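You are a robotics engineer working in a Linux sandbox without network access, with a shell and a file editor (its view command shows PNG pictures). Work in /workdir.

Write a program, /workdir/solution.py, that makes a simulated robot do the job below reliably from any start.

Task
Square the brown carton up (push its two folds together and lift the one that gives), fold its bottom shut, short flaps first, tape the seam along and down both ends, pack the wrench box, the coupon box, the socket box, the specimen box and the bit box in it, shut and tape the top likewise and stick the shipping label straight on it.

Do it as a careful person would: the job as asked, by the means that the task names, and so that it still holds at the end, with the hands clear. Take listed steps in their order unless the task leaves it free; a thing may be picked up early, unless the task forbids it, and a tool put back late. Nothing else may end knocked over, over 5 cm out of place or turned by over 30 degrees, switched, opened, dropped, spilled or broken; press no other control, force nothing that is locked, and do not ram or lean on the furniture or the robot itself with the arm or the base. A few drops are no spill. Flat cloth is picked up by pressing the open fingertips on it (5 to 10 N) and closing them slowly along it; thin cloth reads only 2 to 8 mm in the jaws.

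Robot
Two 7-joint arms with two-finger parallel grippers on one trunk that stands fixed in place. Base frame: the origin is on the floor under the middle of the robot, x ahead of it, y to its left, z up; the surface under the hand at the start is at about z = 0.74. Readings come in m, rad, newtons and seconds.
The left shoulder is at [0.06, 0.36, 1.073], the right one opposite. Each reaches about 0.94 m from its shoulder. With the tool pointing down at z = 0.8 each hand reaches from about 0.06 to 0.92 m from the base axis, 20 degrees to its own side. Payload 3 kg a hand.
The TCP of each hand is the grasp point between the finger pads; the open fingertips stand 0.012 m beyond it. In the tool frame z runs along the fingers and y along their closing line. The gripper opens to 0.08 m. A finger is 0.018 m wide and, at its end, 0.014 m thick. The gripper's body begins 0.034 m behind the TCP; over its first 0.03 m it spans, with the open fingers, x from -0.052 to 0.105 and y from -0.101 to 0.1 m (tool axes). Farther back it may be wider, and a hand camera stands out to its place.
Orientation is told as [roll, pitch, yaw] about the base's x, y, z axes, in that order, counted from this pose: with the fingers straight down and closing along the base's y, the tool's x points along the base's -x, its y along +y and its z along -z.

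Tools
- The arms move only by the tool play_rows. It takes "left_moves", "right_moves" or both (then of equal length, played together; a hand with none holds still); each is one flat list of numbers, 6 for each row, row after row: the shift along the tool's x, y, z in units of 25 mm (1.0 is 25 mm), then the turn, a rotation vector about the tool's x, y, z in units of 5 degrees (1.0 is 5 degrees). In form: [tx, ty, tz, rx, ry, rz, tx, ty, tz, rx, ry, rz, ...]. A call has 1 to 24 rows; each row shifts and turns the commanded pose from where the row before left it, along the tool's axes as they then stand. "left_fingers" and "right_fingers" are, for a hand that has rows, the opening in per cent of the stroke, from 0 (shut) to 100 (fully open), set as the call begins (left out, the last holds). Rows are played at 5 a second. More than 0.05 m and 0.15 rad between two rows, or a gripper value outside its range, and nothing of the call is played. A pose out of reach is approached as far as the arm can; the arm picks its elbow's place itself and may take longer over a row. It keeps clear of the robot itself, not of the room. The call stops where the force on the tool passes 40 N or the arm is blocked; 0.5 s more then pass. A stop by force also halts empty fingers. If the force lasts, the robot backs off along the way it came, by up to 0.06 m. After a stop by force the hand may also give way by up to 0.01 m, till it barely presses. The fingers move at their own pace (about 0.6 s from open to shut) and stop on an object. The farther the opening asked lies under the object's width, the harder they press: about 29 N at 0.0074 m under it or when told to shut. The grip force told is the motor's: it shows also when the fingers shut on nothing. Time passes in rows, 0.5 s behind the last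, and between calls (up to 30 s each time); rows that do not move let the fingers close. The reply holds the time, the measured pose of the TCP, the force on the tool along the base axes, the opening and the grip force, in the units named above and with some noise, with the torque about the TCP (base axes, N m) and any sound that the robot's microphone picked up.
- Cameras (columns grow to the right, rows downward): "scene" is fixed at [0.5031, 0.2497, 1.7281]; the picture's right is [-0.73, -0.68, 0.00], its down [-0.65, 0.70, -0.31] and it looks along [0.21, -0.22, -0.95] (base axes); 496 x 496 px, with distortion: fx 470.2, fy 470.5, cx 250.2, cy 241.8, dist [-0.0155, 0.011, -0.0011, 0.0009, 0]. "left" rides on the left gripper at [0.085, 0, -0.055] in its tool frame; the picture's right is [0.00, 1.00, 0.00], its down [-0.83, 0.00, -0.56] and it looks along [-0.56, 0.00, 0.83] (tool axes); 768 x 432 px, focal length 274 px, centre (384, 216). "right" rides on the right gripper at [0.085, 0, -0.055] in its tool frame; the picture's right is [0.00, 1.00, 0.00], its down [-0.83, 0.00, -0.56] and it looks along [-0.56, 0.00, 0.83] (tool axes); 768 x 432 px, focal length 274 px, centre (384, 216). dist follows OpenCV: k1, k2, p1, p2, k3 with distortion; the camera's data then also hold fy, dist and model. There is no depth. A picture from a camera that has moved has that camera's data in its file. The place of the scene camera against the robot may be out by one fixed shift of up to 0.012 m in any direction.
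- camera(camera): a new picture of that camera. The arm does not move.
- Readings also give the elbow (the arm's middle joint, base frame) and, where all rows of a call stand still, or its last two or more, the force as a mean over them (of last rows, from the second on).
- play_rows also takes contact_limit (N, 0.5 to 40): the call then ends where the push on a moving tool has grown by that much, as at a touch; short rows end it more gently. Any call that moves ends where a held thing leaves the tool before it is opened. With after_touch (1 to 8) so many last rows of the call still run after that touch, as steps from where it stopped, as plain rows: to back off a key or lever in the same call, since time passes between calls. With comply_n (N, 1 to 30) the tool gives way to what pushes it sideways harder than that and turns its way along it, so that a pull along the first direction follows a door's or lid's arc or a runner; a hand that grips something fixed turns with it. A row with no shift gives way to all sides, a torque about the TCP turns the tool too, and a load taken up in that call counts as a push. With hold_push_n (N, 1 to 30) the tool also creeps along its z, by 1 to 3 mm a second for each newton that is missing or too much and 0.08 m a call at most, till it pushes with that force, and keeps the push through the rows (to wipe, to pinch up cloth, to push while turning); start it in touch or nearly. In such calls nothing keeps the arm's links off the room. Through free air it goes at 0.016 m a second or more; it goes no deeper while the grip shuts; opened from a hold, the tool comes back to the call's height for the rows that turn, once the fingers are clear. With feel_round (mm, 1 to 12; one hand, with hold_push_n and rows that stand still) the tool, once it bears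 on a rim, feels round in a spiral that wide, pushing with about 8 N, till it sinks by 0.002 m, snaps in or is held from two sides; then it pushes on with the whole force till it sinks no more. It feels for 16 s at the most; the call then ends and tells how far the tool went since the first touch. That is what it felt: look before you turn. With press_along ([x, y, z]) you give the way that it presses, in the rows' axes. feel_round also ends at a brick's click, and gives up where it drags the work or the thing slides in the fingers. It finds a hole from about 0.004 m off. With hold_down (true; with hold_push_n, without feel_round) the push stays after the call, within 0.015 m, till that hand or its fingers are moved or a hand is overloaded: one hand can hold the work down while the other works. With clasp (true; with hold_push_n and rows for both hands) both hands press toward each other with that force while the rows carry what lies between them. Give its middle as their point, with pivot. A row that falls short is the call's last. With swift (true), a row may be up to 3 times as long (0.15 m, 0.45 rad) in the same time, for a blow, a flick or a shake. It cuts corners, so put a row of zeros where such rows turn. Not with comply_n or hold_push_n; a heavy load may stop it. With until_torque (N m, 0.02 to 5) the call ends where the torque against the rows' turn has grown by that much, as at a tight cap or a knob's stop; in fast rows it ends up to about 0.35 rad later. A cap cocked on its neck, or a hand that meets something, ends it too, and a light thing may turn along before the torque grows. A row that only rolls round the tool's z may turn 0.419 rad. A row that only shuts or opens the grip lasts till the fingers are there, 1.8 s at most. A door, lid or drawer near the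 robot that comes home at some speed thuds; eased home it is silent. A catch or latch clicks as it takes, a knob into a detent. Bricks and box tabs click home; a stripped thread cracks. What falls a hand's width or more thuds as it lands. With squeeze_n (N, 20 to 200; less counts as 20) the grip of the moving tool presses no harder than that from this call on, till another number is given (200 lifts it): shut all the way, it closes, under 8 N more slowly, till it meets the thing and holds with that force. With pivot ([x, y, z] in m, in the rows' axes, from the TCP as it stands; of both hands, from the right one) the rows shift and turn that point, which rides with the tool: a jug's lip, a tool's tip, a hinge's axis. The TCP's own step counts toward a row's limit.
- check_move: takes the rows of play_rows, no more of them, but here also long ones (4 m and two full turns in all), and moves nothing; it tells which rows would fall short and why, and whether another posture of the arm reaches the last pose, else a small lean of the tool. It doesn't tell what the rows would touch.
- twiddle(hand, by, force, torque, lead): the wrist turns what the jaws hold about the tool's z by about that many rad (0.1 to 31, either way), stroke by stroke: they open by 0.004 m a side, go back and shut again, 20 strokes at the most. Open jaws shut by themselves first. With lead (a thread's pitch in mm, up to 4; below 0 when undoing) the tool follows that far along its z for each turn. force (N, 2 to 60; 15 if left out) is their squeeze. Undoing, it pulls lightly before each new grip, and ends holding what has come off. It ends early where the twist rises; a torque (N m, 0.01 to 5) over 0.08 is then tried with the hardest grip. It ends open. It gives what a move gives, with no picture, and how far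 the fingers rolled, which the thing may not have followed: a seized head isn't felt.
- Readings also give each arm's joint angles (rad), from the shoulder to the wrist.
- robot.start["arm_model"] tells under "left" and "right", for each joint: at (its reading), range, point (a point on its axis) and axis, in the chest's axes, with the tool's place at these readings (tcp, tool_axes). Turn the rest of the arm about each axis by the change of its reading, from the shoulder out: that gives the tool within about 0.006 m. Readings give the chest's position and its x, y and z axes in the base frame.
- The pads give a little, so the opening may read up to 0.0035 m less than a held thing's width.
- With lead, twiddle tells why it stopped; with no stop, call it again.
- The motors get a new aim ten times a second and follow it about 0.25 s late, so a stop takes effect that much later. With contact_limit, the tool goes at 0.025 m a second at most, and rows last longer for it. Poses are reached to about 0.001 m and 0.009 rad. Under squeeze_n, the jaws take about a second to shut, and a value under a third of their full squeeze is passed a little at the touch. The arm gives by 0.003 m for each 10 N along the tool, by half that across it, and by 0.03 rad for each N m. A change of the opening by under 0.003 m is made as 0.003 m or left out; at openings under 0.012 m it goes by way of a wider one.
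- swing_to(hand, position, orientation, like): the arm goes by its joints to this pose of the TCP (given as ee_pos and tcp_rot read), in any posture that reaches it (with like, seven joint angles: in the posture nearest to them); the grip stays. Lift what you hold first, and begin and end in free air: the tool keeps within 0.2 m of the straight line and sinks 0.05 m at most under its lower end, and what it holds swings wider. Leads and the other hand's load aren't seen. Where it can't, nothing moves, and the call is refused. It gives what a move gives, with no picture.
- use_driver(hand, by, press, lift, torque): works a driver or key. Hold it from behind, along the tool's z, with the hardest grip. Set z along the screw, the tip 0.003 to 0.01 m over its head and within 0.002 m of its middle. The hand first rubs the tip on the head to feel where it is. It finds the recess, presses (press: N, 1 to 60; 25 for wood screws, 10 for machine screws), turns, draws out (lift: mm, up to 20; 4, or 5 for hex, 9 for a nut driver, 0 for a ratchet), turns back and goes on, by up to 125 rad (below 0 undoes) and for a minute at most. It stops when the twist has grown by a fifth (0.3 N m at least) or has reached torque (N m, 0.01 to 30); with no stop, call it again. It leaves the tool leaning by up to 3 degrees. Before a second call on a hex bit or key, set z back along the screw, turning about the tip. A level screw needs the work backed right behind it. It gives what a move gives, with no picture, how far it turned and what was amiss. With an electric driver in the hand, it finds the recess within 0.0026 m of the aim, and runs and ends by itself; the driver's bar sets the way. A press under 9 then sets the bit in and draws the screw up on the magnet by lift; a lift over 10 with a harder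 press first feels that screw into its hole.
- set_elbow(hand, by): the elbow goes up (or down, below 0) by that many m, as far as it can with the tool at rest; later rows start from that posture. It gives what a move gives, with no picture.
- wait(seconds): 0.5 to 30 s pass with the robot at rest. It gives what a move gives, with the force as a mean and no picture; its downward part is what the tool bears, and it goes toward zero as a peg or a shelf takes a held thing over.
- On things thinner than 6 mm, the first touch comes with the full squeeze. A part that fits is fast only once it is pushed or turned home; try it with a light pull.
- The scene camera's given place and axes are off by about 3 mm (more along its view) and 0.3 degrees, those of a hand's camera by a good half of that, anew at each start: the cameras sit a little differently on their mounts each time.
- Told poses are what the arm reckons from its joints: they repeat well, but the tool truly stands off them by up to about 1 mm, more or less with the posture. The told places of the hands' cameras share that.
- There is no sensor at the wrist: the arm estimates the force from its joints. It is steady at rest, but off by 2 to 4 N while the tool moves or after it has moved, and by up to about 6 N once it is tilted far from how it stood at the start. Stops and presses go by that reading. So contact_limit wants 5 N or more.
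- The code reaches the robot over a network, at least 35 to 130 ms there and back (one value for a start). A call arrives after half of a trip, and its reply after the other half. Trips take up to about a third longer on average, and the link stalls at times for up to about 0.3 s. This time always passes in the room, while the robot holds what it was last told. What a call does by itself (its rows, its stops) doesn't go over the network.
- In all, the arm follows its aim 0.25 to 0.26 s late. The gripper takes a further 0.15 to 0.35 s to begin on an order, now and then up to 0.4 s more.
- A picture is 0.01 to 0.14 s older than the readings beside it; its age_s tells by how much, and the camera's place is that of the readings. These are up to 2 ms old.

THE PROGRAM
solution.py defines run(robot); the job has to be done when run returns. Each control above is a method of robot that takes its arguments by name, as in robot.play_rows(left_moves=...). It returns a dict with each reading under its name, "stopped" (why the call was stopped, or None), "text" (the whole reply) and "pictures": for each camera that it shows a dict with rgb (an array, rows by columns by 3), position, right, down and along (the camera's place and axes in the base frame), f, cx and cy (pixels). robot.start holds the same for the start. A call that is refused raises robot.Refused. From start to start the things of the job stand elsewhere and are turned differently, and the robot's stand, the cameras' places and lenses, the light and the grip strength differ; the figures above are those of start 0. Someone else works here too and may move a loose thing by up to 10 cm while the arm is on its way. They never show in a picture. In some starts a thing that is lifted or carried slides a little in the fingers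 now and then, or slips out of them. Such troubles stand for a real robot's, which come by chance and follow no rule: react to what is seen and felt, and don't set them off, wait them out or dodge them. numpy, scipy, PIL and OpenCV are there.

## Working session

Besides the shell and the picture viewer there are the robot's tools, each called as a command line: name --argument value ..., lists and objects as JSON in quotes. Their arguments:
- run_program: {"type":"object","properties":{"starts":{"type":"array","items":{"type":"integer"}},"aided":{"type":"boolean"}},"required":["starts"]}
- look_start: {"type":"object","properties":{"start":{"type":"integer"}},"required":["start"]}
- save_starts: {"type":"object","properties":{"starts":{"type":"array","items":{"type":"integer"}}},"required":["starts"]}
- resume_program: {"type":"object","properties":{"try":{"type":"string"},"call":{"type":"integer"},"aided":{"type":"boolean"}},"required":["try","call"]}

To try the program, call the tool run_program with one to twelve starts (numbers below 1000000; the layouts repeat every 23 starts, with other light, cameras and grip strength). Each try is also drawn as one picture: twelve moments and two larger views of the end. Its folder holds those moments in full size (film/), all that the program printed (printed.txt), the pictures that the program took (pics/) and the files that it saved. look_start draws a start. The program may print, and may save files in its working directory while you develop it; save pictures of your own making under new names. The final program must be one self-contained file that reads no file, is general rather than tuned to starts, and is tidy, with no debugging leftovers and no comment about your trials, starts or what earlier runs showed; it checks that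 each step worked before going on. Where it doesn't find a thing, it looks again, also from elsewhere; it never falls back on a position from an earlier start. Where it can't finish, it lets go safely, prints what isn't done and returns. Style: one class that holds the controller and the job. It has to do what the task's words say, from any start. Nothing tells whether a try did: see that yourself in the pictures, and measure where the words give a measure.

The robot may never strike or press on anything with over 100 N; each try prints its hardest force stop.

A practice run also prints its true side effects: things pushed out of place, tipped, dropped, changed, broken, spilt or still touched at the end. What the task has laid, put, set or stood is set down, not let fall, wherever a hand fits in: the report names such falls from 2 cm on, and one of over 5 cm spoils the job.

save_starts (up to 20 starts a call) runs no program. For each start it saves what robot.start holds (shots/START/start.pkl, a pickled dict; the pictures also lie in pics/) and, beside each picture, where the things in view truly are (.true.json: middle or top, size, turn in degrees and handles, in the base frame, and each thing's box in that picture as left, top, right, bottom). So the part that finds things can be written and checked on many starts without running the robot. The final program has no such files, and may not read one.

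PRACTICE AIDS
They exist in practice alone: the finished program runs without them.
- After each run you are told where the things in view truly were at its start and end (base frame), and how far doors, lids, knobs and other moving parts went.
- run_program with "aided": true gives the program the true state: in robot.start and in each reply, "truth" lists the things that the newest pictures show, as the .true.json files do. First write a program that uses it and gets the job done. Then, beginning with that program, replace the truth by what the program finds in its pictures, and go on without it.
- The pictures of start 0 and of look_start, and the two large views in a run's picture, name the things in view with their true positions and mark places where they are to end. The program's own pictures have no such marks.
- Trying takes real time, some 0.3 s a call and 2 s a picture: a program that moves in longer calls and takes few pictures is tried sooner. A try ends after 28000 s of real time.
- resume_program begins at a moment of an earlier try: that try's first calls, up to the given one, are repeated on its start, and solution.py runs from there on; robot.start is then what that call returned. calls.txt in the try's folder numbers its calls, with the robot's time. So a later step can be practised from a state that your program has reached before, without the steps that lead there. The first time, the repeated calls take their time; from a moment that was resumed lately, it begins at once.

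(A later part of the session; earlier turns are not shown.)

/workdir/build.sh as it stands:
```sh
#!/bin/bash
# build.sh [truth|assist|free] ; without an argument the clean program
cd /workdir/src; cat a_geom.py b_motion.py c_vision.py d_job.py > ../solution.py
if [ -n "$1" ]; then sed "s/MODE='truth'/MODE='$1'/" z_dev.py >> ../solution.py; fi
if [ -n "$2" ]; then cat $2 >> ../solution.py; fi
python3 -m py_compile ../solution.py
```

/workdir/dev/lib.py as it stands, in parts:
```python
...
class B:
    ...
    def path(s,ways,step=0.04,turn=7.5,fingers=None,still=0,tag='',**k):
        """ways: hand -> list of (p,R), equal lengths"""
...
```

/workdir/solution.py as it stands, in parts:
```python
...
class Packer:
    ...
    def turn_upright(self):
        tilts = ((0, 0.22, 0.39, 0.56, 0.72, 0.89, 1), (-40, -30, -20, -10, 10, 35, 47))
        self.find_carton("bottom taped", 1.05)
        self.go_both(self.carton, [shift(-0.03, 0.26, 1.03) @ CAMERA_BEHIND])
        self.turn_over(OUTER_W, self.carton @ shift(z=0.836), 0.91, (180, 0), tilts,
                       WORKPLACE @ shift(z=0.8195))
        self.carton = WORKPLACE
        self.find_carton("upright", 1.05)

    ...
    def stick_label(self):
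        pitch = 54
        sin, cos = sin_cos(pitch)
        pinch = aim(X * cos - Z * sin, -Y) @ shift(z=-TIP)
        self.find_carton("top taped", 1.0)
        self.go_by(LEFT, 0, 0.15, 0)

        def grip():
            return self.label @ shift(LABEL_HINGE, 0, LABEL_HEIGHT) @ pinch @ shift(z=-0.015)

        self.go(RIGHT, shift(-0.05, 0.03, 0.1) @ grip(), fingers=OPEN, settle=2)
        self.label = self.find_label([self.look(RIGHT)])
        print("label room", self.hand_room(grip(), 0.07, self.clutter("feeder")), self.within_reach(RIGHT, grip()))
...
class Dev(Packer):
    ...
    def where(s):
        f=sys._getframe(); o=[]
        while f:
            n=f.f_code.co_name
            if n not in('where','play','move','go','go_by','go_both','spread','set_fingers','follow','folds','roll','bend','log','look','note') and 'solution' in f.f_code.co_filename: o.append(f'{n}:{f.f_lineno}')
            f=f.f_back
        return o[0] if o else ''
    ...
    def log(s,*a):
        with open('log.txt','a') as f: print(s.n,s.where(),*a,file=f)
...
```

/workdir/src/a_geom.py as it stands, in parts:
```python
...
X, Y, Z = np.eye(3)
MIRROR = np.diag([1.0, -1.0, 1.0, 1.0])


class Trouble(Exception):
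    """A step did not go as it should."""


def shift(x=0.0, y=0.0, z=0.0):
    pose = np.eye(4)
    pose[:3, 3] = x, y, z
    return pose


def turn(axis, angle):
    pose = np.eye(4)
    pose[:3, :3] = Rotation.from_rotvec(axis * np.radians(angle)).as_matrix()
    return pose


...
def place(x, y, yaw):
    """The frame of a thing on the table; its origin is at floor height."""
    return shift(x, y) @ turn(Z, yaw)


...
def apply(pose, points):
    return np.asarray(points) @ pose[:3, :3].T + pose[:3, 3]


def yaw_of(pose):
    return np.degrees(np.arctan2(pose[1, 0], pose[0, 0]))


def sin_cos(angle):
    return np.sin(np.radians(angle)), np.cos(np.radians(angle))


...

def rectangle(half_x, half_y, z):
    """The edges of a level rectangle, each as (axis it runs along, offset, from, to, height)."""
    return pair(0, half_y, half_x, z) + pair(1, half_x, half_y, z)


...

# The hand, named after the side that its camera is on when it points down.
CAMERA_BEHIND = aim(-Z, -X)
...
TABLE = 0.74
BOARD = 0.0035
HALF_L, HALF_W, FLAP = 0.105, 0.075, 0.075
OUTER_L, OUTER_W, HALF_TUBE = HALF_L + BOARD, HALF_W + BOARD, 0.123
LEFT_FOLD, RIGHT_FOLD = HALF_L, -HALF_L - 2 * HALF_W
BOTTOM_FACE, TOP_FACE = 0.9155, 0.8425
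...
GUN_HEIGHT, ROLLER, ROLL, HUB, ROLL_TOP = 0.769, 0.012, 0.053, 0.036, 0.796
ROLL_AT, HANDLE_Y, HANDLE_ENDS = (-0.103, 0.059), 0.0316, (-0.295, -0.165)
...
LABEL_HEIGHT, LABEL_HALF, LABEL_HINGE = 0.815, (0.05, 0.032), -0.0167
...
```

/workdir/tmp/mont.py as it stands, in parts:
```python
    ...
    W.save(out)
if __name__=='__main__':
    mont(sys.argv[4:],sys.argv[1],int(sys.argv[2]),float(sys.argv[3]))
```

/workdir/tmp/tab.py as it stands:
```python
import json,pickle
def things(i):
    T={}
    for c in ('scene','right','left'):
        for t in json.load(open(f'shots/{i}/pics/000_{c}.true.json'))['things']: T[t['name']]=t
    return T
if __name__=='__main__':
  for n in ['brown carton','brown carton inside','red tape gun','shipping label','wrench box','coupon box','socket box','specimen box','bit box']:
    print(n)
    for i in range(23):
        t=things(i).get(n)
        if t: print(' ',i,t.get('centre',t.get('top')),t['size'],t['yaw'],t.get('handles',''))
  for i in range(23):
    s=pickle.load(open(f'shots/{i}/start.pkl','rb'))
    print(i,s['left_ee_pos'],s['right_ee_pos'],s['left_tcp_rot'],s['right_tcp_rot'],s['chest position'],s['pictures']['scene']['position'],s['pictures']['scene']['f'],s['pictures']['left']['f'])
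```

View /workdir/tmp/m.png

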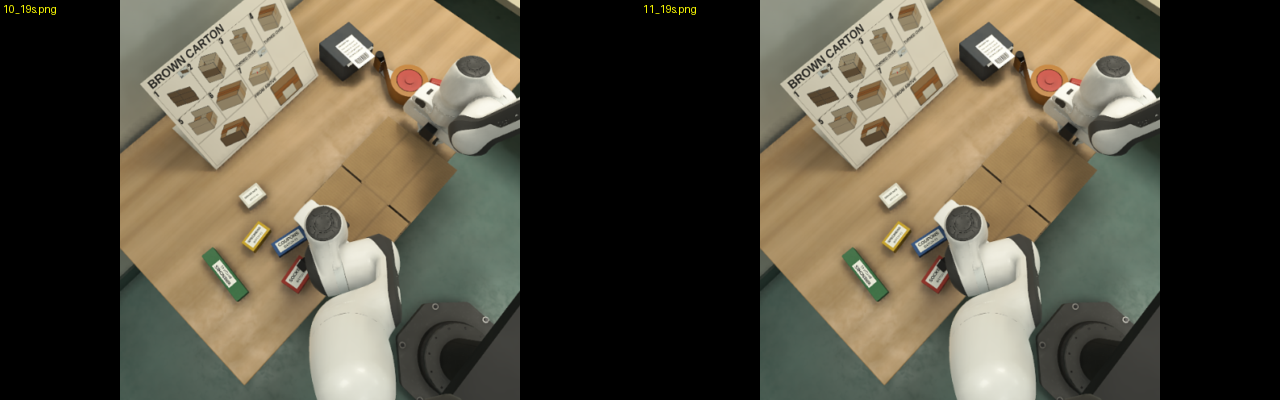

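```bash
cd /workdir; cat > dev/recs.py <<'E'
import pickle,glob,cv2,numpy as np
def load(f):
    r=pickle.load(open(f,'rb')); r['file']=f
    for v in r['views']: v['rgb']=cv2.imdecode(v['rgb'],cv2.IMREAD_UNCHANGED)
    return r
def sheet(ims,cols,out='/workdir/tmp/m.png'):
    rows=[ims[i:i+cols] for i in range(0,len(ims),cols)]
    W=np.zeros((sum(max(i.shape[0] for i in r) for r in rows),max(sum(i.shape[1] for i in r) for r in rows),3),np.uint8); y=0
    for r in rows:
        x=0
        for i in r: W[y:y+i.shape[0],x:x+i.shape[1]]=i; x+=i.shape[1]
        y+=max(i.shape[0] for i in r)
    cv2.imwrite(out,W[...,::-1])
def tag(im,t):
    im=np.ascontiguousarray(im); cv2.putText(im,t,(3,12),cv2.FONT_HERSHEY_SIMPLEX,0.45,(255,255,0),1,cv2.LINE_AA); return im
E
python3 - <<'E'
import sys; sys.path.insert(0,'/workdir/dev')
from recs import *
ims=[]
for f in sorted(glob.glob('/workdir/runs/047_start9/rec_*carton*'))[:8]:
    r=load(f); print(f[-18:],r['state'],[ (v['camera'],list(v.keys())) for v in r['views']][:1] if not ims else '')
    for v in r['views'][:2]: ims.append(tag(cv2.resize(v['rgb'][::-1,::-1],None,fx=.55,fy=.55,interpolation=cv2.INTER_AREA),str(r['state'])+' '+v['camera']))
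sheet(ims,4)
E
```

```text
rec_001_carton.pkl flat [('left', ['position', 'right', 'down', 'along', 'f', 'cx', 'cy', 'age_s', 'rgb', 'camera', 'gap', 'hand'])]
rec_005_carton.pkl flat 
rec_006_carton.pkl flat 
rec_007_carton.pkl lying 
rec_008_carton.pkl standing 
rec_009_carton.pkl short flaps folded 
rec_010_carton.pkl lengthwise 
rec_011_carton.pkl long flaps folded 
```

View /workdir/tmp/m.png

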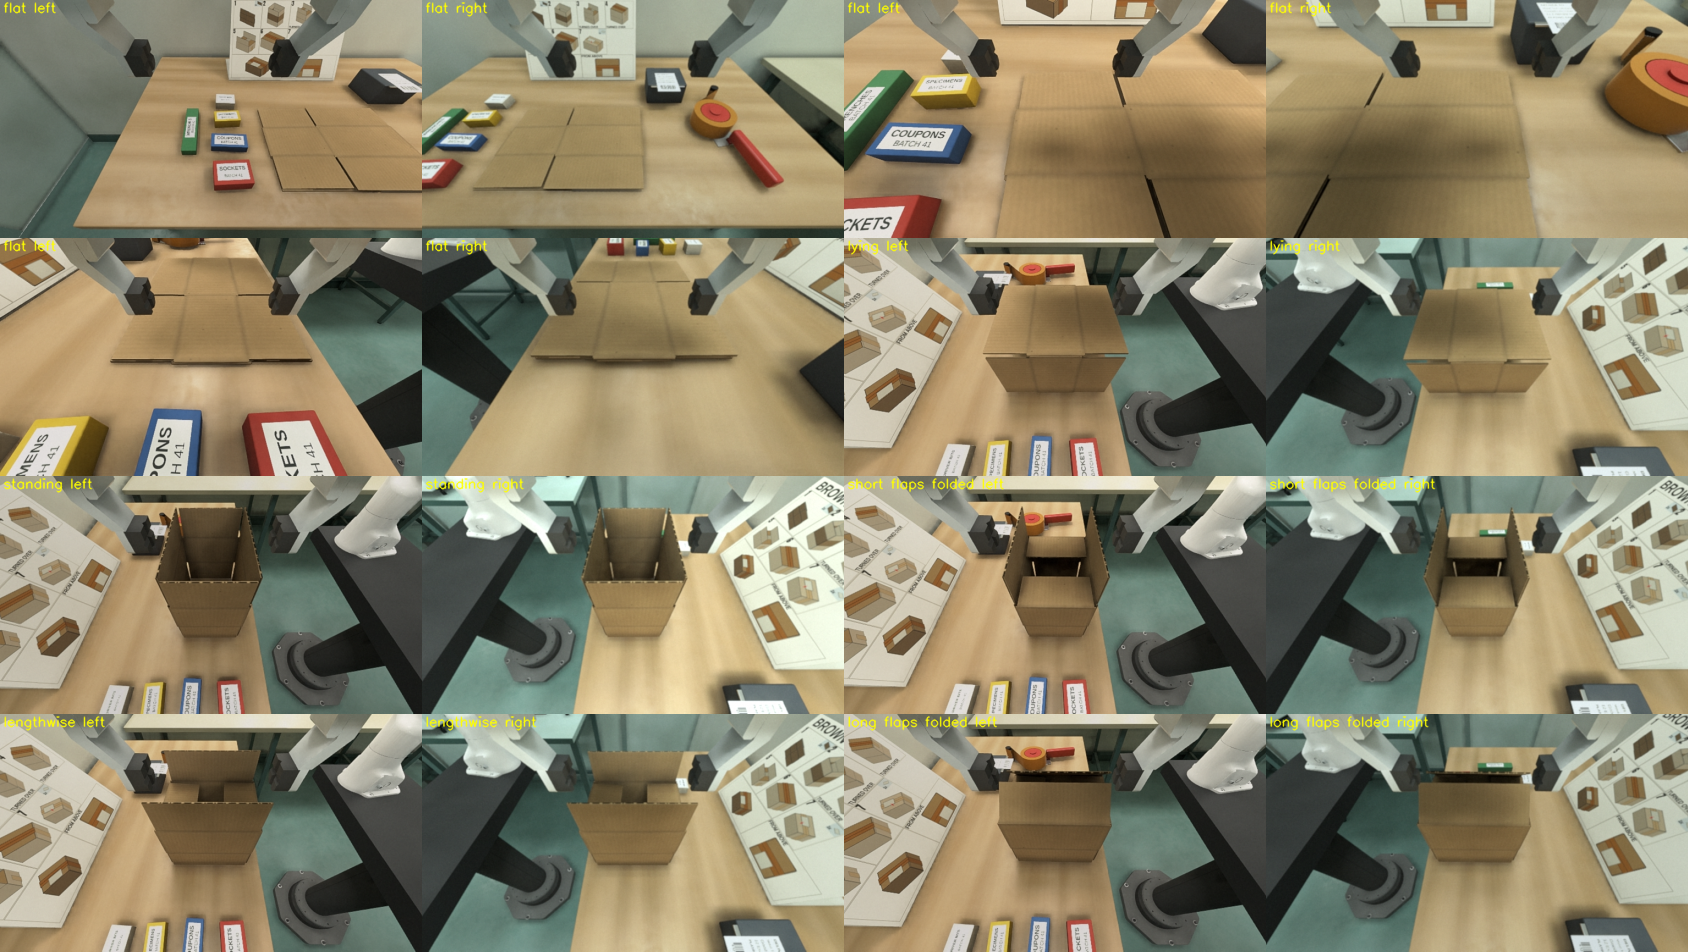

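```bash
cd /workdir; python3 - <<'E'
import sys; sys.path.insert(0,'/workdir/dev')
from recs import *
ims=[]
for f in sorted(glob.glob('/workdir/runs/047_start9/rec_*'))[11:]:
    r=load(f)
    for v in r['views'][:2]: ims.append(tag(cv2.resize(v['rgb'][::-1,::-1],None,fx=.55,fy=.55,interpolation=cv2.INTER_AREA),str(r.get('state',r['kind']))+' '+v['camera']))
sheet(ims,4)
E
```

```text
(no output)
```

View /workdir/tmp/m.png

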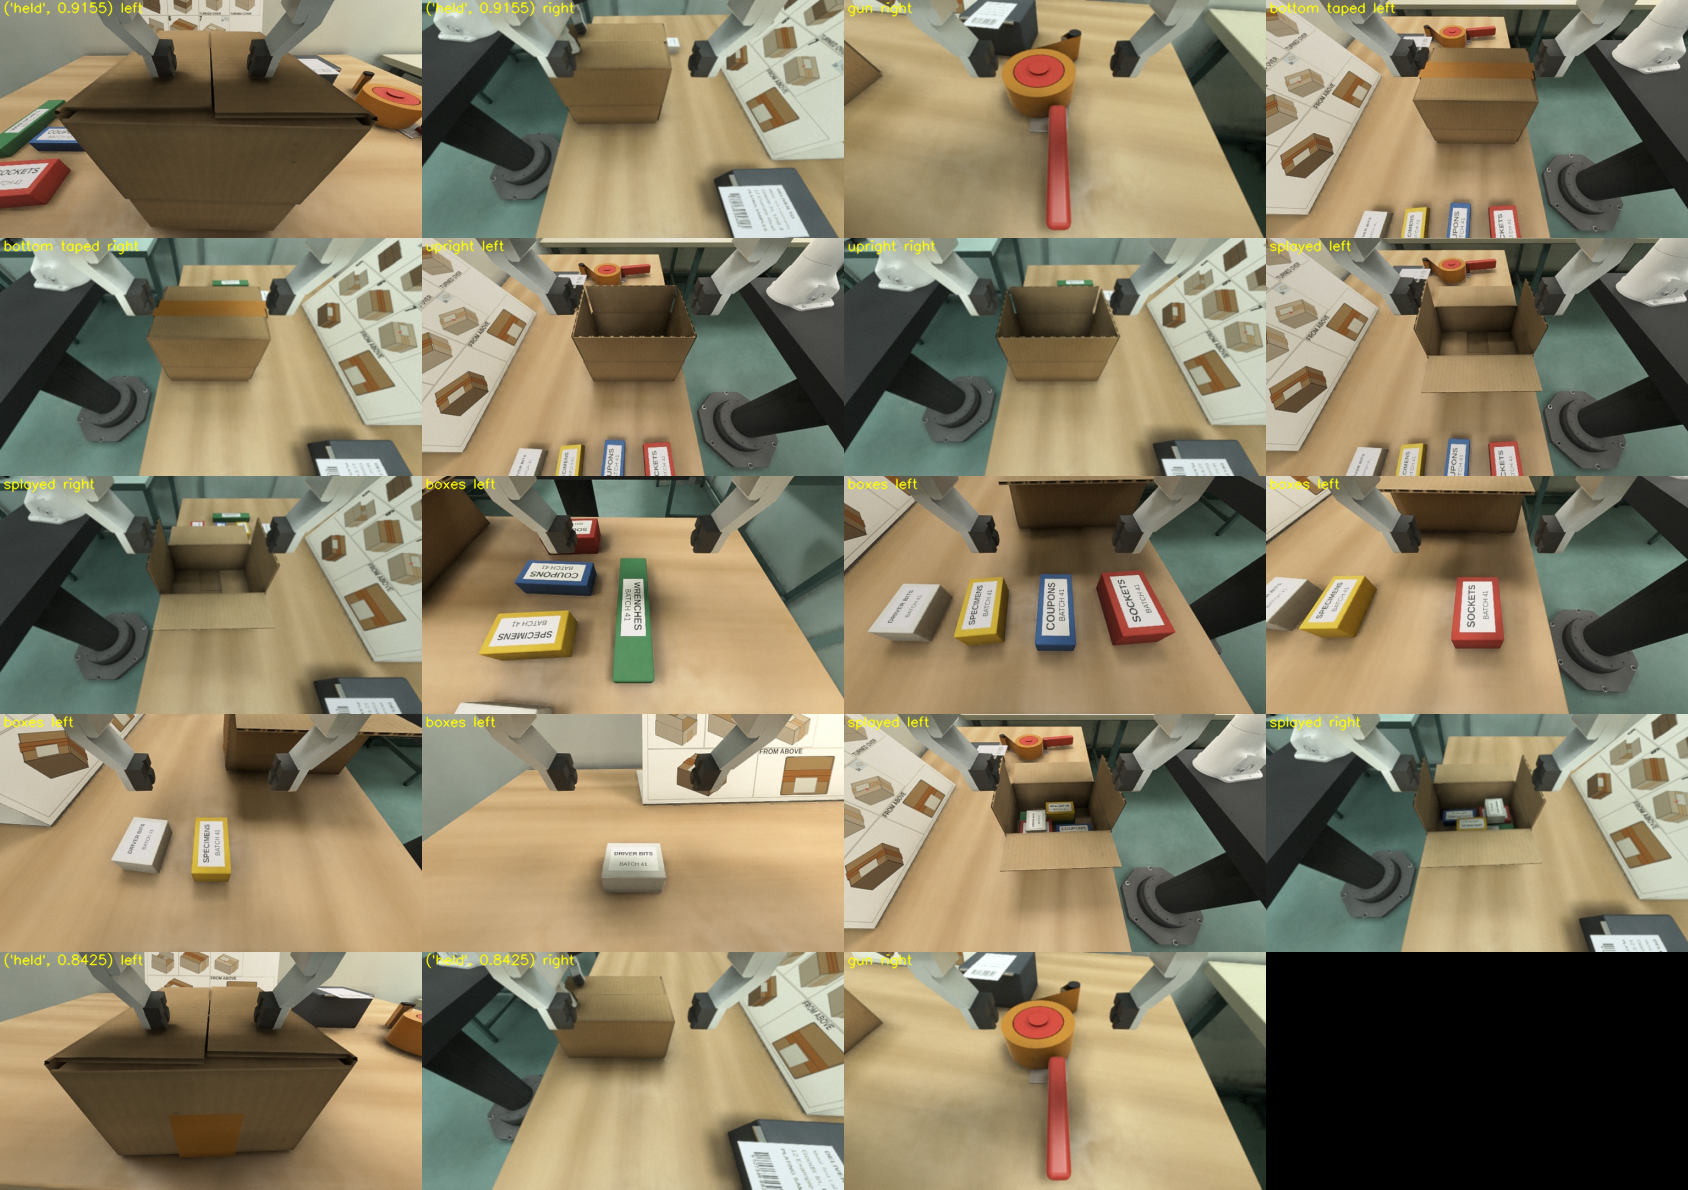

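```bash
cd /workdir; python3 - <<'E'
import json,pickle
for c in ('scene','right','left'):
    for t in json.load(open(f'shots/9/pics/000_{c}.true.json'))['things']:
        if c=='scene' or 'carton' not in t['name']: print({k:v for k,v in t.items() if k!='box'})
s=pickle.load(open('shots/9/start.pkl','rb')); print({k:v for k,v in s['pictures']['scene'].items() if k!='rgb'})
E
python3 tmp/tab.py | grep -A10 -E '^(brown carton|red tape|shipping|wrench|coupon|socket|specimen|bit box)' | grep -v inside | cut -c1-90 | head -100
```

```text
{'name': 'brown carton', 'centre': [0.72, -0.01, 0.742], 'size': [0.21, 0.096, 0.004], 'yaw': -90.0, 'tilt': 0, 'foot_top_z': [0.74, 0.743]}
{'name': 'wrench box', 'centre': [0.755, 0.295, 0.751], 'size': [0.15, 0.036, 0.022], 'yaw': 1.0, 'tilt': 0, 'foot_top_z': [0.74, 0.762]}
{'name': 'brown carton inside', 'top': [0.678, -0.01, 0.818], 'size': [0.198, 0.138], 'yaw': -90.0}
{'name': 'coupon box', 'centre': [0.71, 0.195, 0.752], 'size': [0.09, 0.04, 0.024], 'yaw': -92.0, 'tilt': 0, 'foot_top_z': [0.74, 0.764]}
{'name': 'socket box', 'centre': [0.625, 0.195, 0.756], 'size': [0.08, 0.052, 0.032], 'yaw': -87.0, 'tilt': 0, 'foot_top_z': [0.74, 0.772]}
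{'name': 'specimen box', 'centre': [0.79, 0.195, 0.755], 'size': [0.072, 0.04, 0.03], 'yaw': -86.0, 'tilt': 0, 'foot_top_z': [0.74, 0.77]}
{'name': 'bit box', 'centre': [0.87, 0.195, 0.754], 'size': [0.06, 0.045, 0.028], 'yaw': -93.0, 'tilt': 0, 'foot_top_z': [0.74, 0.768]}
{'name': 'shipping label', 'centre': [0.893, -0.345, 0.815], 'size': [0.064, 0.1, 0.0], 'yaw': -90.0, 'tilt': 0, 'foot_top_z': [0.814, 0.816]}
{'name': 'brown carton back bottom flap', 'centre': [0.634, -0.16, 0.751], 'handles': [[0.604, -0.194, 0.751]], 'moves': 'turns', 'axis': [0.0, -1.0, 0.0], 'pivot': [0.672, -0.16, 0.751], 'now': 0.0, 'shut_open': [90.0, 0.0]}
{'name': 'brown carton back wall', 'centre': [0.72, -0.16, 0.751], 'moves': 'turns', 'axis': [-1.0, 0.0, 0.0], 'pivot': [0.72, -0.265, 0.749], 'now': 178.0, 'shut_open': [90.0, 0.0]}
{'name': 'brown carton left bottom flap', 'centre': [0.638, 0.02, 0.748], 'handles': [[0.608, -0.004, 0.749]], 'moves': 'turns', 'axis': [0.0, -1.0, 0.03], 'pivot': [0.676, 0.02, 0.748], 'now': 0.0, 'shut_open': [90.0, 0.0]}
{'name': 'brown carton front bottom flap', 'centre': [0.634, -0.01, 0.742], 'handles': [[0.604, 0.024, 0.742]], 'moves': 'turns', 'axis': [0.0, 1.0, 0.0], 'pivot': [0.672, -0.01, 0.742], 'now': 0.0, 'shut_open': [90.0, 0.0]}
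{'name': 'brown carton left wall', 'centre': [0.72, 0.02, 0.748], 'moves': 'turns', 'axis': [-1.0, 0.0, 0.0], 'pivot': [0.72, -0.055, 0.749], 'now': 2.0, 'shut_open': [90.0, 0.0]}
{'name': 'brown carton back top flap', 'centre': [0.806, -0.16, 0.751], 'handles': [[0.836, -0.16, 0.751]], 'moves': 'turns', 'axis': [0.0, 1.0, 0.0], 'pivot': [0.768, -0.16, 0.751], 'now': 0.0, 'shut_open': [90.0, 0.0]}
{'name': 'wrench box', 'centre': [0.755, 0.295, 0.751], 'size': [0.15, 0.036, 0.022], 'yaw': 1.0, 'tilt': 0, 'foot_top_z': [0.74, 0.762]}
{'name': 'coupon box', 'centre': [0.71, 0.195, 0.752], 'size': [0.09, 0.04, 0.024], 'yaw': -92.0, 'tilt': 0, 'foot_top_z': [0.74, 0.764]}
{'name': 'socket box', 'centre': [0.625, 0.195, 0.756], 'size': [0.08, 0.052, 0.032], 'yaw': -87.0, 'tilt': 0, 'foot_top_z': [0.74, 0.772]}
{'name': 'specimen box', 'centre': [0.79, 0.195, 0.755], 'size': [0.072, 0.04, 0.03], 'yaw': -86.0, 'tilt': 0, 'foot_top_z': [0.74, 0.77]}
{'name': 'bit box', 'centre': [0.87, 0.195, 0.754], 'size': [0.06, 0.045, 0.028], 'yaw': -93.0, 'tilt': 0, 'foot_top_z': [0.74, 0.768]}
{'name': 'shipping label', 'centre': [0.893, -0.345, 0.815], 'size': [0.064, 0.1, 0.0], 'yaw': -90.0, 'tilt': 0, 'foot_top_z': [0.814, 0.816]}
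{'name': 'wrench box', 'centre': [0.755, 0.295, 0.751], 'size': [0.15, 0.036, 0.022], 'yaw': 1.0, 'tilt': 0, 'foot_top_z': [0.74, 0.762]}
{'name': 'coupon box', 'centre': [0.71, 0.195, 0.752], 'size': [0.09, 0.04, 0.024], 'yaw': -92.0, 'tilt': 0, 'foot_top_z': [0.74, 0.764]}
{'name': 'socket box', 'centre': [0.625, 0.195, 0.756], 'size': [0.08, 0.052, 0.032], 'yaw': -87.0, 'tilt': 0, 'foot_top_z': [0.74, 0.772]}
{'name': 'specimen box', 'centre': [0.79, 0.195, 0.755], 'size': [0.072, 0.04, 0.03], 'yaw': -86.0, 'tilt': 0, 'foot_top_z': [0.74, 0.77]}
{'name': 'bit box', 'centre': [0.87, 0.195, 0.754], 'size': [0.06, 0.045, 0.028], 'yaw': -93.0, 'tilt': 0, 'foot_top_z': [0.74, 0.768]}
{'name': 'shipping label', 'centre': [0.893, -0.345, 0.815], 'size': [0.064, 0.1, 0.0], 'yaw': -90.0, 'tilt': 0, 'foot_top_z': [0.814, 0.816]}
{'position': array([0.6055, 0.2417, 1.6987]), 'right': array([-0.9035, -0.4285,  0.    ]), 'down': array([-0.4068,  0.8577, -0.3146]), 'along': array([ 0.1348, -0.2842, -0.9492]), 'f': 502.9, 'cx': 250.2, 'cy': 241.8, 'fy': 503.2, 'dist': array([-0.0155,  0.011 , -0.0011,  0.0009,  0.    ]), 'model': 'radial', 'age_s': 0.074}
brown carton
  0 [0.681, -0.005, 0.742] [0.21, 0.096, 0.004] -91.0 
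  1 [0.737, -0.024, 0.742] [0.21, 0.096, 0.004] -96.0 
  2 [0.676, -0.018, 0.742] [0.21, 0.096, 0.004] -89.0 
  3 [0.662, 0.001, 0.742] [0.21, 0.096, 0.004] -89.0 
  4 [0.717, -0.027, 0.742] [0.21, 0.096, 0.004] -96.0 
  5 [0.705, -0.013, 0.742] [0.21, 0.096, 0.004] -102.0 
  6 [0.72, -0.015, 0.742] [0.21, 0.096, 0.004] -112.0 
  7 [0.69, -0.053, 0.742] [0.21, 0.096, 0.004] -65.0 
  8 [0.752, -0.014, 0.742] [0.21, 0.096, 0.004] -92.0 
  9 [0.72, -0.01, 0.742] [0.21, 0.096, 0.004] -90.0 
--
  0 [0.639, -0.004, 0.818] [0.198, 0.138] -91.0 
  1 [0.695, -0.02, 0.818] [0.198, 0.138] -96.0 
  2 [0.634, -0.019, 0.818] [0.198, 0.138] -89.0 
  3 [0.62, 0.0, 0.818] [0.198, 0.138] -89.0 
  4 [0.675, -0.023, 0.818] [0.198, 0.138] -96.0 
  5 [0.664, -0.004, 0.818] [0.198, 0.138] -102.0 
  6 [0.681, 0.001, 0.818] [0.198, 0.138] -112.0 
  7 [0.652, -0.071, 0.818] [0.198, 0.138] -65.0 
  8 [0.71, -0.013, 0.818] [0.198, 0.138] -92.0 
  9 [0.678, -0.01, 0.818] [0.198, 0.138] -90.0 
--
red tape gun
  0 [0.739, -0.422, 0.769] [0.307, 0.125, 0.058] 26.0 [[0.662, -0.478, 0.769]]
  11 [0.744, -0.476, 0.769] [0.307, 0.125, 0.058] 10.0 [[0.655, -0.509, 0.769]]
  13 [0.744, -0.476, 0.769] [0.307, 0.125, 0.058] 10.0 [[0.655, -0.509, 0.769]]
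  15 [0.744, -0.476, 0.769] [0.307, 0.125, 0.058] 10.0 [[0.655, -0.509, 0.769]]
  16 [0.744, -0.476, 0.769] [0.307, 0.125, 0.058] 10.0 [[0.655, -0.509, 0.769]]
  19 [0.744, -0.476, 0.769] [0.307, 0.125, 0.058] 10.0 [[0.655, -0.509, 0.769]]
  21 [0.744, -0.476, 0.769] [0.307, 0.125, 0.058] 10.0 [[0.655, -0.509, 0.769]]
  22 [0.744, -0.476, 0.769] [0.307, 0.125, 0.058] 10.0 [[0.655, -0.509, 0.769]]
shipping label
  0 [0.939, -0.351, 0.815] [0.064, 0.1, 0.0] -96.0 
  1 [0.898, -0.281, 0.815] [0.064, 0.1, 0.0] -98.0 
  2 [0.863, -0.309, 0.815] [0.064, 0.1, 0.0] -90.0 
  3 [0.882, -0.305, 0.815] [0.064, 0.1, 0.0] -117.0 
  4 [0.958, -0.336, 0.815] [0.064, 0.1, 0.0] -86.0 
  5 [0.908, -0.29, 0.815] [0.064, 0.1, 0.0] -90.0 
  6 [0.939, -0.333, 0.815] [0.064, 0.1, 0.0] -94.0 
  7 [0.872, -0.319, 0.815] [0.064, 0.1, 0.0] -102.0 
  8 [0.843, -0.338, 0.815] [0.064, 0.1, 0.0] -85.0 
  9 [0.893, -0.345, 0.815] [0.064, 0.1, 0.0] -90.0 
--
wrench box
  0 [0.759, 0.342, 0.751] [0.15, 0.036, 0.022] -6.0 
  1 [0.685, 0.309, 0.751] [0.15, 0.036, 0.022] -6.0 
  2 [0.793, 0.32, 0.751] [0.15, 0.036, 0.022] -2.0 
  3 [0.759, 0.273, 0.751] [0.15, 0.036, 0.022] 1.0 
  4 [0.71, 0.318, 0.751] [0.15, 0.036, 0.022] 29.0 
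  5 [0.825, 0.312, 0.751] [0.15, 0.036, 0.022] -19.0 
  6 [0.793, 0.303, 0.751] [0.15, 0.036, 0.022] 28.0 
  7 [0.796, 0.321, 0.751] [0.15, 0.036, 0.022] -22.0 
  8 [0.783, 0.326, 0.751] [0.15, 0.036, 0.022] 4.0 
  9 [0.755, 0.295, 0.751] [0.15, 0.036, 0.022] 1.0 
--
coupon box
  0 [0.698, 0.168, 0.752] [0.09, 0.04, 0.024] -103.0 
  1 [0.706, 0.167, 0.752] [0.09, 0.04, 0.024] -84.0 
  2 [0.707, 0.199, 0.752] [0.09, 0.04, 0.024] -85.0 
  3 [0.714, 0.175, 0.752] [0.09, 0.04, 0.024] -77.0 
  4 [0.7, 0.163, 0.752] [0.09, 0.04, 0.024] -99.0 
  5 [0.706, 0.184, 0.752] [0.09, 0.04, 0.024] -81.0 
  6 [0.709, 0.163, 0.752] [0.09, 0.04, 0.024] -81.0 
  7 [0.721, 0.204, 0.752] [0.09, 0.04, 0.024] -77.0 
  8 [0.72, 0.206, 0.752] [0.09, 0.04, 0.024] -85.0 
  9 [0.71, 0.195, 0.752] [0.09, 0.04, 0.024] -92.0 
--
socket box
  0 [0.621, 0.214, 0.756] [0.08, 0.052, 0.032] -81.0 
  1 [0.604, 0.187, 0.756] [0.08, 0.052, 0.032] -60.0 
  2 [0.605, 0.168, 0.756] [0.08, 0.052, 0.032] -106.0 
  3 [0.638, 0.181, 0.756] [0.08, 0.052, 0.032] -87.0 
  4 [0.597, 0.169, 0.756] [0.08, 0.052, 0.032] -92.0 
  5 [0.621, 0.253, 0.756] [0.08, 0.052, 0.032] -85.0 
  6 [0.633, 0.235, 0.756] [0.08, 0.052, 0.032] -97.0 
  7 [0.613, 0.258, 0.756] [0.08, 0.052, 0.032] -108.0 
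  8 [0.625, 0.268, 0.756] [0.08, 0.052, 0.032] -79.0 
  9 [0.625, 0.195, 0.756] [0.08, 0.052, 0.032] -87.0 
--
specimen box
  0 [0.769, 0.22, 0.755] [0.072, 0.04, 0.03] -82.0 
  1 [0.796, 0.221, 0.755] [0.072, 0.04, 0.03] -93.0 
  2 [0.782, 0.198, 0.755] [0.072, 0.04, 0.03] -104.0 
  3 [0.794, 0.185, 0.755] [0.072, 0.04, 0.03] -90.0 
  4 [0.789, 0.174, 0.755] [0.072, 0.04, 0.03] -96.0 
  5 [0.772, 0.208, 0.755] [0.072, 0.04, 0.03] -93.0 
  6 [0.781, 0.18, 0.755] [0.072, 0.04, 0.03] -72.0 
  7 [0.795, 0.171, 0.755] [0.072, 0.04, 0.03] -85.0 
  8 [0.816, 0.222, 0.755] [0.072, 0.04, 0.03] -81.0 
  9 [0.79, 0.195, 0.755] [0.072, 0.04, 0.03] -86.0 
--
bit box
  0 [0.856, 0.149, 0.754] [0.06, 0.045, 0.028] -96.0 
  1 [0.884, 0.154, 0.754] [0.06, 0.045, 0.028] -110.0 
  2 [0.899, 0.223, 0.754] [0.06, 0.045, 0.028] -78.0 
  3 [0.89, 0.154, 0.754] [0.06, 0.045, 0.028] -86.0 
  4 [0.867, 0.165, 0.754] [0.06, 0.045, 0.028] -54.0 
  5 [0.861, 0.204, 0.754] [0.06, 0.045, 0.028] -105.0 
  6 [0.885, 0.118, 0.754] [0.06, 0.045, 0.028] -72.0 
```

```bash
cd /workdir; python3 - <<'E'
import re
s=open('src/a_geom.py').read()
a=s.index('def rectangle(half_x'); b=s.index('# The hand, named after')
s=s[:a].rstrip()+'\n\n\n'+s[b:]
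s=s.replace('''class Trouble(Exception):
    """A step did not go as it should."""


''','')
s=s.replace('''MIRROR = np.diag([1.0, -1.0, 1.0, 1.0])
''','''MIRROR = np.diag([1.0, -1.0, 1.0, 1.0])
''')
open('src/a_geom.py','w').write(s)
E
sed -i 's/Trouble(/RuntimeError(/' src/b_motion.py
cat > src/a_shapes.py <<'E'

# Shapes are lists of rectangles, each a corner and two sides; a line has one side only.


def cuboid(low, high):
    sides = np.diag(np.subtract(high, low))
    return [(low + sides[i] * end, sides[i - 1], sides[i - 2]) for i in range(3) for end in (0, 1)]


def level(xs, ys, z):
    return [(np.array([xs[0], ys[0], z]), X * (xs[1] - xs[0]), Y * (ys[1] - ys[0]))]


def circle(centre, radius, z):
    points = np.array([(*centre, z)]) + [radius * turn(Z, angle)[:3, 0] for angle in range(0, 361, 15)]
    return [(start, end - start, 0 * Z) for start, end in zip(points, points[1:])]


def moved(pose, shape):
    return [(apply(pose, corner), pose[:3, :3] @ u, pose[:3, :3] @ v) for corner, u, v in shape]


def flat_shape():
    slot, wall = LEFT_FOLD - 2 * HALF_W, HALF_TUBE - FLAP
    shape = cuboid((-HALF_TUBE, RIGHT_FOLD, TABLE), (HALF_TUBE, LEFT_FOLD, 0.751))
    for xs, side in itertools.product(((-HALF_TUBE, -wall), (wall, HALF_TUBE)), (-0.002, 0.002)):
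        shape += level(xs, (slot + side, slot + side), 0.7525)
    return shape


def lying_shape(lean):
    """The tube on its side, with its upright walls leaning to the right by that much."""
    sin, cos = sin_cos(lean)
    corner = np.array([-HALF_TUBE, -OUTER_L, TABLE])
    length, width, wall = 2 * HALF_TUBE * X, 2 * OUTER_L * Y, 2 * OUTER_W * (Z * cos - Y * sin)
    return [(corner, length, width), (corner + wall, length, width),
            (corner, length, wall), (corner + width, length, wall)]


def carton_shape(face, short, long):
    """The standing carton, its short and long upper flaps folded inward by these angles."""
    shape = cuboid((-OUTER_L, -OUTER_W, TABLE), (OUTER_L, OUTER_W, face - 0.004))[:4]
    flaps = ((0, short, HALF_L, HALF_W, face - 0.008), (90, long, HALF_W, HALF_L, face - 0.0045))
    for (yaw, angle, out, half, z), end in itertools.product(flaps, (0, 180)):
        hinge = turn(Z, yaw + end) @ shift(out, 0, z) @ turn(Y, -angle) @ shift(BOARD / 2)
        shape += moved(hinge, [(-half * Y, 2 * half * Y, FLAP * Z)])
    return shape


def box_shape(size):
    length, width, height = size
    return cuboid((-length / 2, -width / 2, TABLE), (length / 2, width / 2, TABLE + height))


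def gun_shape():
    handle = cuboid((HANDLE_ENDS[0], HANDLE_Y - 0.012, 0.752), (HANDLE_ENDS[1], HANDLE_Y + 0.012, 0.786))
    return handle + circle(ROLL_AT, HUB, ROLL_TOP) + circle(ROLL_AT, ROLL, ROLL_TOP - 0.003)


def label_shape():
    length, width = LABEL_HALF
    return level((-length, length), (-width, width), LABEL_HEIGHT)


def outline(shape, eye):
    """Points on the shape's edges that can be seen from the eye, and the edges' directions."""
    rows = []
    for corner, u, v in shape:
        for start, side in ((corner, u), (corner + v, u), (corner, v), (corner + u, v)):
            length = np.linalg.norm(side)
            count = int(np.ceil(length / 0.012))
            rows += [(*start + side * (i + 0.5) / count, *side / length) for i in range(count)]
    rows = np.array(rows)
    rows = rows[np.unique(rows[:, :3].round(4), axis=0, return_index=True)[1]]
    rays = rows[:, :3] - eye
    seen = np.ones(len(rows), bool)
    for corner, u, v in shape:
        normal = np.cross(u, v)
        part = (corner - eye) @ normal / (rays @ normal + 1e-15)
        hit = eye + part[:, None] * rays - corner
        inside = [np.abs(hit @ side - side @ side / 2) < side @ side * 0.499 for side in (u, v)]
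        seen &= ~((part > 0) & (part < 0.995) & inside[0] & inside[1])
    return rows[seen, :3], rows[seen, 3:]


# Pictures

WAYS = 16


def project(view, points):
    local = (points - view["eye"]) @ view["axes"]
    return view["centre"] + view["f"] * local[..., :2] / np.maximum(local[..., 2:], 1e-3)


def cast(view, pixels, z):
    """The points at this height that the pixels show."""
    slopes = (np.asarray(pixels) - view["centre"]) / view["f"]
    rays = slopes @ view["axes"][:, :2].T + view["axes"][:, 2]
    return view["eye"] + rays * (z - view["eye"][2]) / np.minimum(rays[..., 2:], -1e-3)


def make_view(picture, hand=None, gap=0.0):
    """A picture without distortion, with its camera, its edges and the pixels free of fingers."""
    rgb, f = np.ascontiguousarray(picture["rgb"]), picture["f"]
    view = {"eye": np.array(picture["position"]), "f": f,
            "centre": np.array([picture["cx"], picture["cy"]]),
            "axes": np.column_stack([picture[axis] for axis in ("right", "down", "along")])}
    if "dist" in picture:
        lens, ideal = (np.array([[f, 0, picture["cx"]], [0, fy, picture["cy"]], [0, 0, 1]])
                       for fy in (picture["fy"], f))
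        rgb = cv2.undistort(rgb, lens, np.array(picture["dist"]), None, ideal)
    free = np.zeros(rgb.shape[:2], np.uint8)
    free[3:-3, 3:-3] = 1
    for side in (-1, 1) if hand is not None else ():
        corners = [(x, side * (gap / 2 + out), z) for x in (-0.011, 0.011)
                   for out, z in ((-0.002, 0.014), (0.017, 0.014), (0.004, -0.02), (0.03, -0.03))]
        cv2.fillConvexPoly(free, cv2.convexHull(project(view, apply(hand, corners)).astype(np.int32)), 0)
    view.update(rgb=rgb, free=free, edges=edge_maps(rgb) * free)
    return view


def edge_maps(rgb):
    """For each direction, how clearly (0 to 255) a straight edge runs that way through each pixel."""
    image = np.log(rgb.astype(np.float32) + 12)
    image = cv2.GaussianBlur(image, (0, 0), 0.7) - cv2.GaussianBlur(image, (0, 0), 4)
    slope_x, slope_y = (cv2.Sobel(image, -1, dx, 1 - dx, scale=0.125) for dx in (1, 0))
    u, v = np.meshgrid(*[np.arange(-7, 8)] * 2)
    maps = []
    for way in range(WAYS):
        sin, cos = sin_cos(180 * way / WAYS)
        line = np.exp(-(u * cos + v * sin) ** 2 / 40 - (v * cos - u * sin) ** 2 / 0.6)
        across = cv2.filter2D(slope_y * float(cos) - slope_x * float(sin), -1, line / line.sum())
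        maps.append(np.sqrt((across ** 2).mean(axis=2)))
    strongest = cv2.dilate(np.max(maps, axis=0), np.ones((5, 5), np.uint8))
    return (255 * (np.array(maps) / (strongest + 0.004)) ** 2).astype(np.uint8)


def support(view, edges, points, directions, places):
    """The summed clearness (0 to 1 a point) of the edges for each place (x, y, yaw in radians)."""
    def placed(local):
        level_part = (local[:, 0] + 1j * local[:, 1]) * np.exp(1j * places[:, 2:])
        return np.stack(np.broadcast_arrays(level_part.real + places[:, :1],
                                            level_part.imag + places[:, 1:2], local[:, 2]), axis=-1)

    pixels = project(view, placed(points))
    run = project(view, placed(points + 0.002 * directions)) - pixels
    way = np.rint(np.arctan2(run[..., 1], run[..., 0]) * WAYS / np.pi).astype(int) % WAYS
    u, v = np.rint(np.clip(pixels, 0, np.array(edges.shape[:0:-1]) - 1)).astype(int).transpose(2, 0, 1)
    return edges[way, v, u].sum(axis=1) / 255, view["free"][v, u].sum(axis=1)


def fit(shape, views, guess, span, turn_span):
    """The place near the guess where the shape best matches the views' edges, and how well (0 to 1)."""
    corners = np.array([corner + part * (u + v) for corner, u, v in shape for part in (0, 1)])
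    radius = np.hypot(*corners[:, :2].T).max()
    unit = np.array([1, 1, 1 / radius])
    step = np.clip(span / 10, 0.002, 0.008)
    reach = np.ceil(np.array([span, span, np.radians(turn_span)]) / (step * unit)).astype(int)
    grid = np.array(list(itertools.product(*(range(-n, n + 1) for n in reach))))
    places = np.array([*guess[:2, 3], np.radians(yaw_of(guess))]) + grid * step * unit
    around = np.array(list(itertools.product((-1, 0, 1), repeat=3)))
    while step > 0.0003:
        total, count = np.zeros((2, len(places)))
        for view in views:
            eye = apply(np.linalg.inv(guess), view["eye"])
            points, directions = outline(shape, eye)
            slack = int(0.7 * step * view["f"] / np.linalg.norm(points.mean(axis=0) - eye))
            edges = np.array([cv2.dilate(way, np.ones((2 * slack + 1,) * 2, np.uint8))
                              for way in view["edges"]])
            for first in range(0, len(places), 2000):
                part = slice(first, first + 2000)
                clear, seen = support(view, edges, points, directions, places[part])
                total[part] += clear
                count[part] += seen
        order = np.argsort(0.15 * count - total)[:40]
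        guess = place(*places[order[0], :2], np.degrees(places[order[0], 2]))
        quality = total[order[0]] / max(count[order[0]], 20)
        step /= 2
        places = np.unique((places[order, None] + around * step * unit).reshape(-1, 3).round(7), axis=0)
    return guess, quality
E
sed -i 's/cat a_geom.py b_motion.py/cat a_geom.py a_shapes.py b_motion.py/' build.sh; ./build.sh truth
cat >> dev/recs.py <<'E'
import sys; sys.path.insert(0,'/workdir')
import solution as S
def views(r): return [S.make_view(v,v['hand'],v['gap']) for v in r['views']]
def draw(v,items,sc=1,crop=False,edges=False):
    im=v['rgb'].copy() if not edges else np.repeat(v['edges'].max(0)[...,None],3,2)
    im=np.where(v['free'][...,None]>0,im,im//2).astype(np.uint8)
    im=cv2.resize(im,None,fx=sc,fy=sc,interpolation=cv2.INTER_CUBIC if sc>1 else cv2.INTER_AREA); U=[]
    for shape,pose,col in items:
        p,_=S.outline(shape,S.apply(np.linalg.inv(pose),v['eye']))
        u=(S.project(v,S.apply(pose,p))+.5)*sc-.5; U.append(u)
        for a in u:
            if np.abs(a).max()<5000: cv2.circle(im,tuple(np.rint(a*16).astype(int).tolist()),14,col,-1,cv2.LINE_AA,4)
    if crop:
        U=np.vstack(U); lo=np.clip(U.min(0)-25,0,np.array(im.shape[1::-1])-40).astype(int); hi=np.maximum(U.max(0)+25,40).astype(int); im=im[lo[1]:hi[1],lo[0]:hi[0]]
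    return np.ascontiguousarray(im[::-1,::-1])
E
cat > tmp/v1.py <<'E'
import sys; sys.path.insert(0,'/workdir/dev')
from recs import *
import time
from solution import *
SH={'flat':flat_shape(),'lying':lying_shape(0),'standing':moved(turn(Z,90),carton_shape(BOTTOM_FACE,0,0)),'short flaps folded':moved(turn(Z,90),carton_shape(BOTTOM_FACE,100,0)),
'lengthwise':carton_shape(BOTTOM_FACE,100,0),'long flaps folded':carton_shape(BOTTOM_FACE,95,52),('held',BOTTOM_FACE):carton_shape(BOTTOM_FACE,90,90),('held',TOP_FACE):carton_shape(TOP_FACE,90,90),
'bottom taped':carton_shape(BOTTOM_FACE,90,90),'upright':carton_shape(TOP_FACE,0,0),'splayed':carton_shape(TOP_FACE,0,-90),'top taped':carton_shape(TOP_FACE,90,90)}
if __name__=='__main__':
  for f in sorted(glob.glob('/workdir/runs/04[78]*/rec_*carton*')):
    r=load(f); t0=time.time(); V=views(r); t1=time.time()
    p,q=fit(SH[r['state']],V,r['guess'],r['span'],30 if r['span']>0.1 else 10); t=r['true']
    fl=' '.join(f"{k[13:].replace(' flap','').replace('bottom','b').replace('top','t').replace('wall','w').replace(' ','.')}:{t['now']:.0f}" for k,t in sorted(r['T'].items()) if abs(t.get('now',0))>2)
    print(f[14:-11],r['state'],f'q{q:.2f}',None if t is None else (((p-t)[:2,3]*1e3).round(1),round(yaw_of(p)-yaw_of(t),1)),f'{t1-t0:.1f}s {time.time()-t1:.1f}s',fl)
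E
python3 tmp/v1.py
```

```text
047_start9/rec_001 flat q0.37 (array([-3. , -3.5]), np.float64(0.1)) 2.0s 3.5s back.w:178
047_start9/rec_005 flat q0.33 (array([2., 0.]), np.float64(-0.2)) 1.3s 1.1s back.w:178
047_start9/rec_006 flat q0.35 (array([-5.,  0.]), np.float64(0.2)) 1.5s 1.4s back.w:178
047_start9/rec_007 lying q0.37 (array([-0.8,  0.7]), np.float64(0.3)) 1.6s 0.3s back.w:92 left.w:88 right.w:88
047_start9/rec_008 standing q0.35 (array([-0.6, -2.5]), np.float64(-0.7)) 1.6s 0.6s back.w:89 left.w:91 right.w:91
047_start9/rec_009 short flaps folded q0.35 (array([-0.1,  3.2]), np.float64(-0.1)) 1.6s 0.6s back.w:90 left.b:92 left.w:90 right.b:92 right.w:90
047_start9/rec_010 lengthwise q0.32 (array([-2.2,  2.1]), np.float64(0.7)) 1.6s 0.4s back.w:93 left.b:92 left.w:87 right.b:92 right.w:87
047_start9/rec_011 long flaps folded q0.37 (array([-5.8,  1.3]), np.float64(1.4)) 1.7s 0.4s back.b:52 back.w:93 front.b:52 left.b:92 left.w:87 right.b:92 right.w:87
047_start9/rec_012 ('held', 0.9155) q0.35 (array([0., 2.]), np.float64(1.5)) 1.5s 0.5s back.b:90 back.w:93 front.b:90 left.b:92 right.b:92 right.w:87
047_start9/rec_014 bottom taped q0.33 (array([-0.7,  2.2]), np.float64(0.8)) 1.6s 0.4s back.b:90 back.w:93 front.b:90 left.b:92 left.w:87 right.b:91 right.w:87
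047_start9/rec_015 upright q0.35 (array([-1.8, -2. ]), np.float64(-0.3)) 1.6s 0.5s back.w:93 front.b:90 left.w:87 right.w:87
047_start9/rec_016 splayed q0.35 (array([-2.,  3.]), np.float64(-0.5)) 1.6s 0.6s back.b:90 back.t:-85 back.w:93 front.t:-88 left.w:87 right.w:87
047_start9/rec_022 splayed q0.33 (array([-1.7,  3.3]), np.float64(-0.5)) 1.6s 0.7s back.t:-84 back.w:93 front.b:90 front.t:-87 left.w:87 right.w:87
047_start9/rec_023 ('held', 0.8425) q0.39 (array([1.4, 1.1]), np.float64(-0.5)) 1.6s 0.5s back.b:90 back.t:90 back.w:93 front.b:90 front.t:90 left.b:90 left.t:90 left.w:87
048_start0/rec_001 flat q0.34 (array([-2. ,  1.5]), np.float64(-0.3)) 2.2s 3.7s back.w:178
048_start0/rec_005 flat q0.26 (array([ 1.5, -0.5]), np.float64(2.5)) 1.6s 1.1s back.w:178
048_start0/rec_006 flat q0.36 (array([2. , 0.5]), np.float64(0.8)) 1.5s 1.4s back.w:178
048_start3/rec_001 flat q0.33 (array([-3. ,  0.5]), np.float64(0.5)) 1.9s 3.1s back.w:178
048_start5/rec_001 flat q0.32 (array([ 0.5, -5. ]), np.float64(1.0)) 1.9s 3.6s back.w:178
048_start5/rec_005 flat q0.37 (array([3., 0.]), np.float64(0.7)) 1.4s 0.9s back.w:178
048_start5/rec_006 flat q0.35 (array([-5.5, -1.5]), np.float64(1.0)) 1.3s 1.2s back.w:178
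048_start5/rec_007 lying q0.37 (array([-3.1,  4.1]), np.float64(0.3)) 1.3s 0.2s back.w:89 left.w:91 right.w:91
048_start5/rec_008 standing q0.34 (array([0.5, 4.2]), np.float64(0.6)) 1.5s 0.6s back.w:90 left.w:90 right.w:90
048_start5/rec_009 short flaps folded q0.33 (array([-0.5, -0.2]), np.float64(0.4)) 1.5s 0.5s back.w:90 left.b:93 left.w:90 right.b:91 right.w:90
048_start5/rec_010 lengthwise q0.31 (array([-0.2,  4. ]), np.float64(0.6)) 1.3s 0.4s back.w:92 left.b:93 left.w:88 right.b:91 right.w:88
048_start5/rec_011 long flaps folded q0.33 (array([ 3.2, -1. ]), np.float64(1.5)) 1.3s 0.3s back.b:52 back.w:93 front.b:52 left.b:93 left.w:87 right.b:91 right.w:87
048_start5/rec_012 ('held', 0.9155) q0.33 (array([-4.3,  6.4]), np.float64(0.6)) 1.4s 0.5s back.b:90 back.w:93 front.b:90 left.b:93 right.b:91 right.w:87
048_start5/rec_014 bottom taped q0.33 (array([-0.7,  4.2]), np.float64(1.3)) 1.4s 0.3s back.b:90 back.w:93 front.b:90 left.b:93 left.w:87 right.b:91 right.w:87
048_start5/rec_015 upright q0.35 (array([0.5, 4.5]), np.float64(-0.5)) 1.3s 0.4s back.w:93 front.b:90 left.w:87 right.w:87
048_start5/rec_016 splayed q0.34 (array([-0.7,  0.3]), np.float64(0.9)) 1.3s 0.5s back.b:90 back.t:-87 back.w:93 front.t:-86 left.w:87 right.w:87
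048_start6/rec_001 flat q0.31 (array([0.5, 0.5]), np.float64(0.1)) 2.1s 3.6s back.w:178
048_start7/rec_001 flat q0.30 (array([5.5, 0.5]), np.float64(0.3)) 2.3s 4.0s back.w:178
```

```bash
cd /workdir; cat > tmp/v2.py <<'E'
from v1 import *
ims=[]
for a in sys.argv[3:]:
    r=load(glob.glob(f'/workdir/runs/{a}*')[0]); V=views(r)
    for v in V[:2]:
        ims.append(draw(v,[(SH[r['state']],r['true'],(0,255,255))],float(sys.argv[1]),True,sys.argv[2]=='e'))
sheet(ims,2)
E
cd tmp; python3 v2.py 2 i 047_start9/rec_006 047_start9/rec_001
```

```text
(no output)
```

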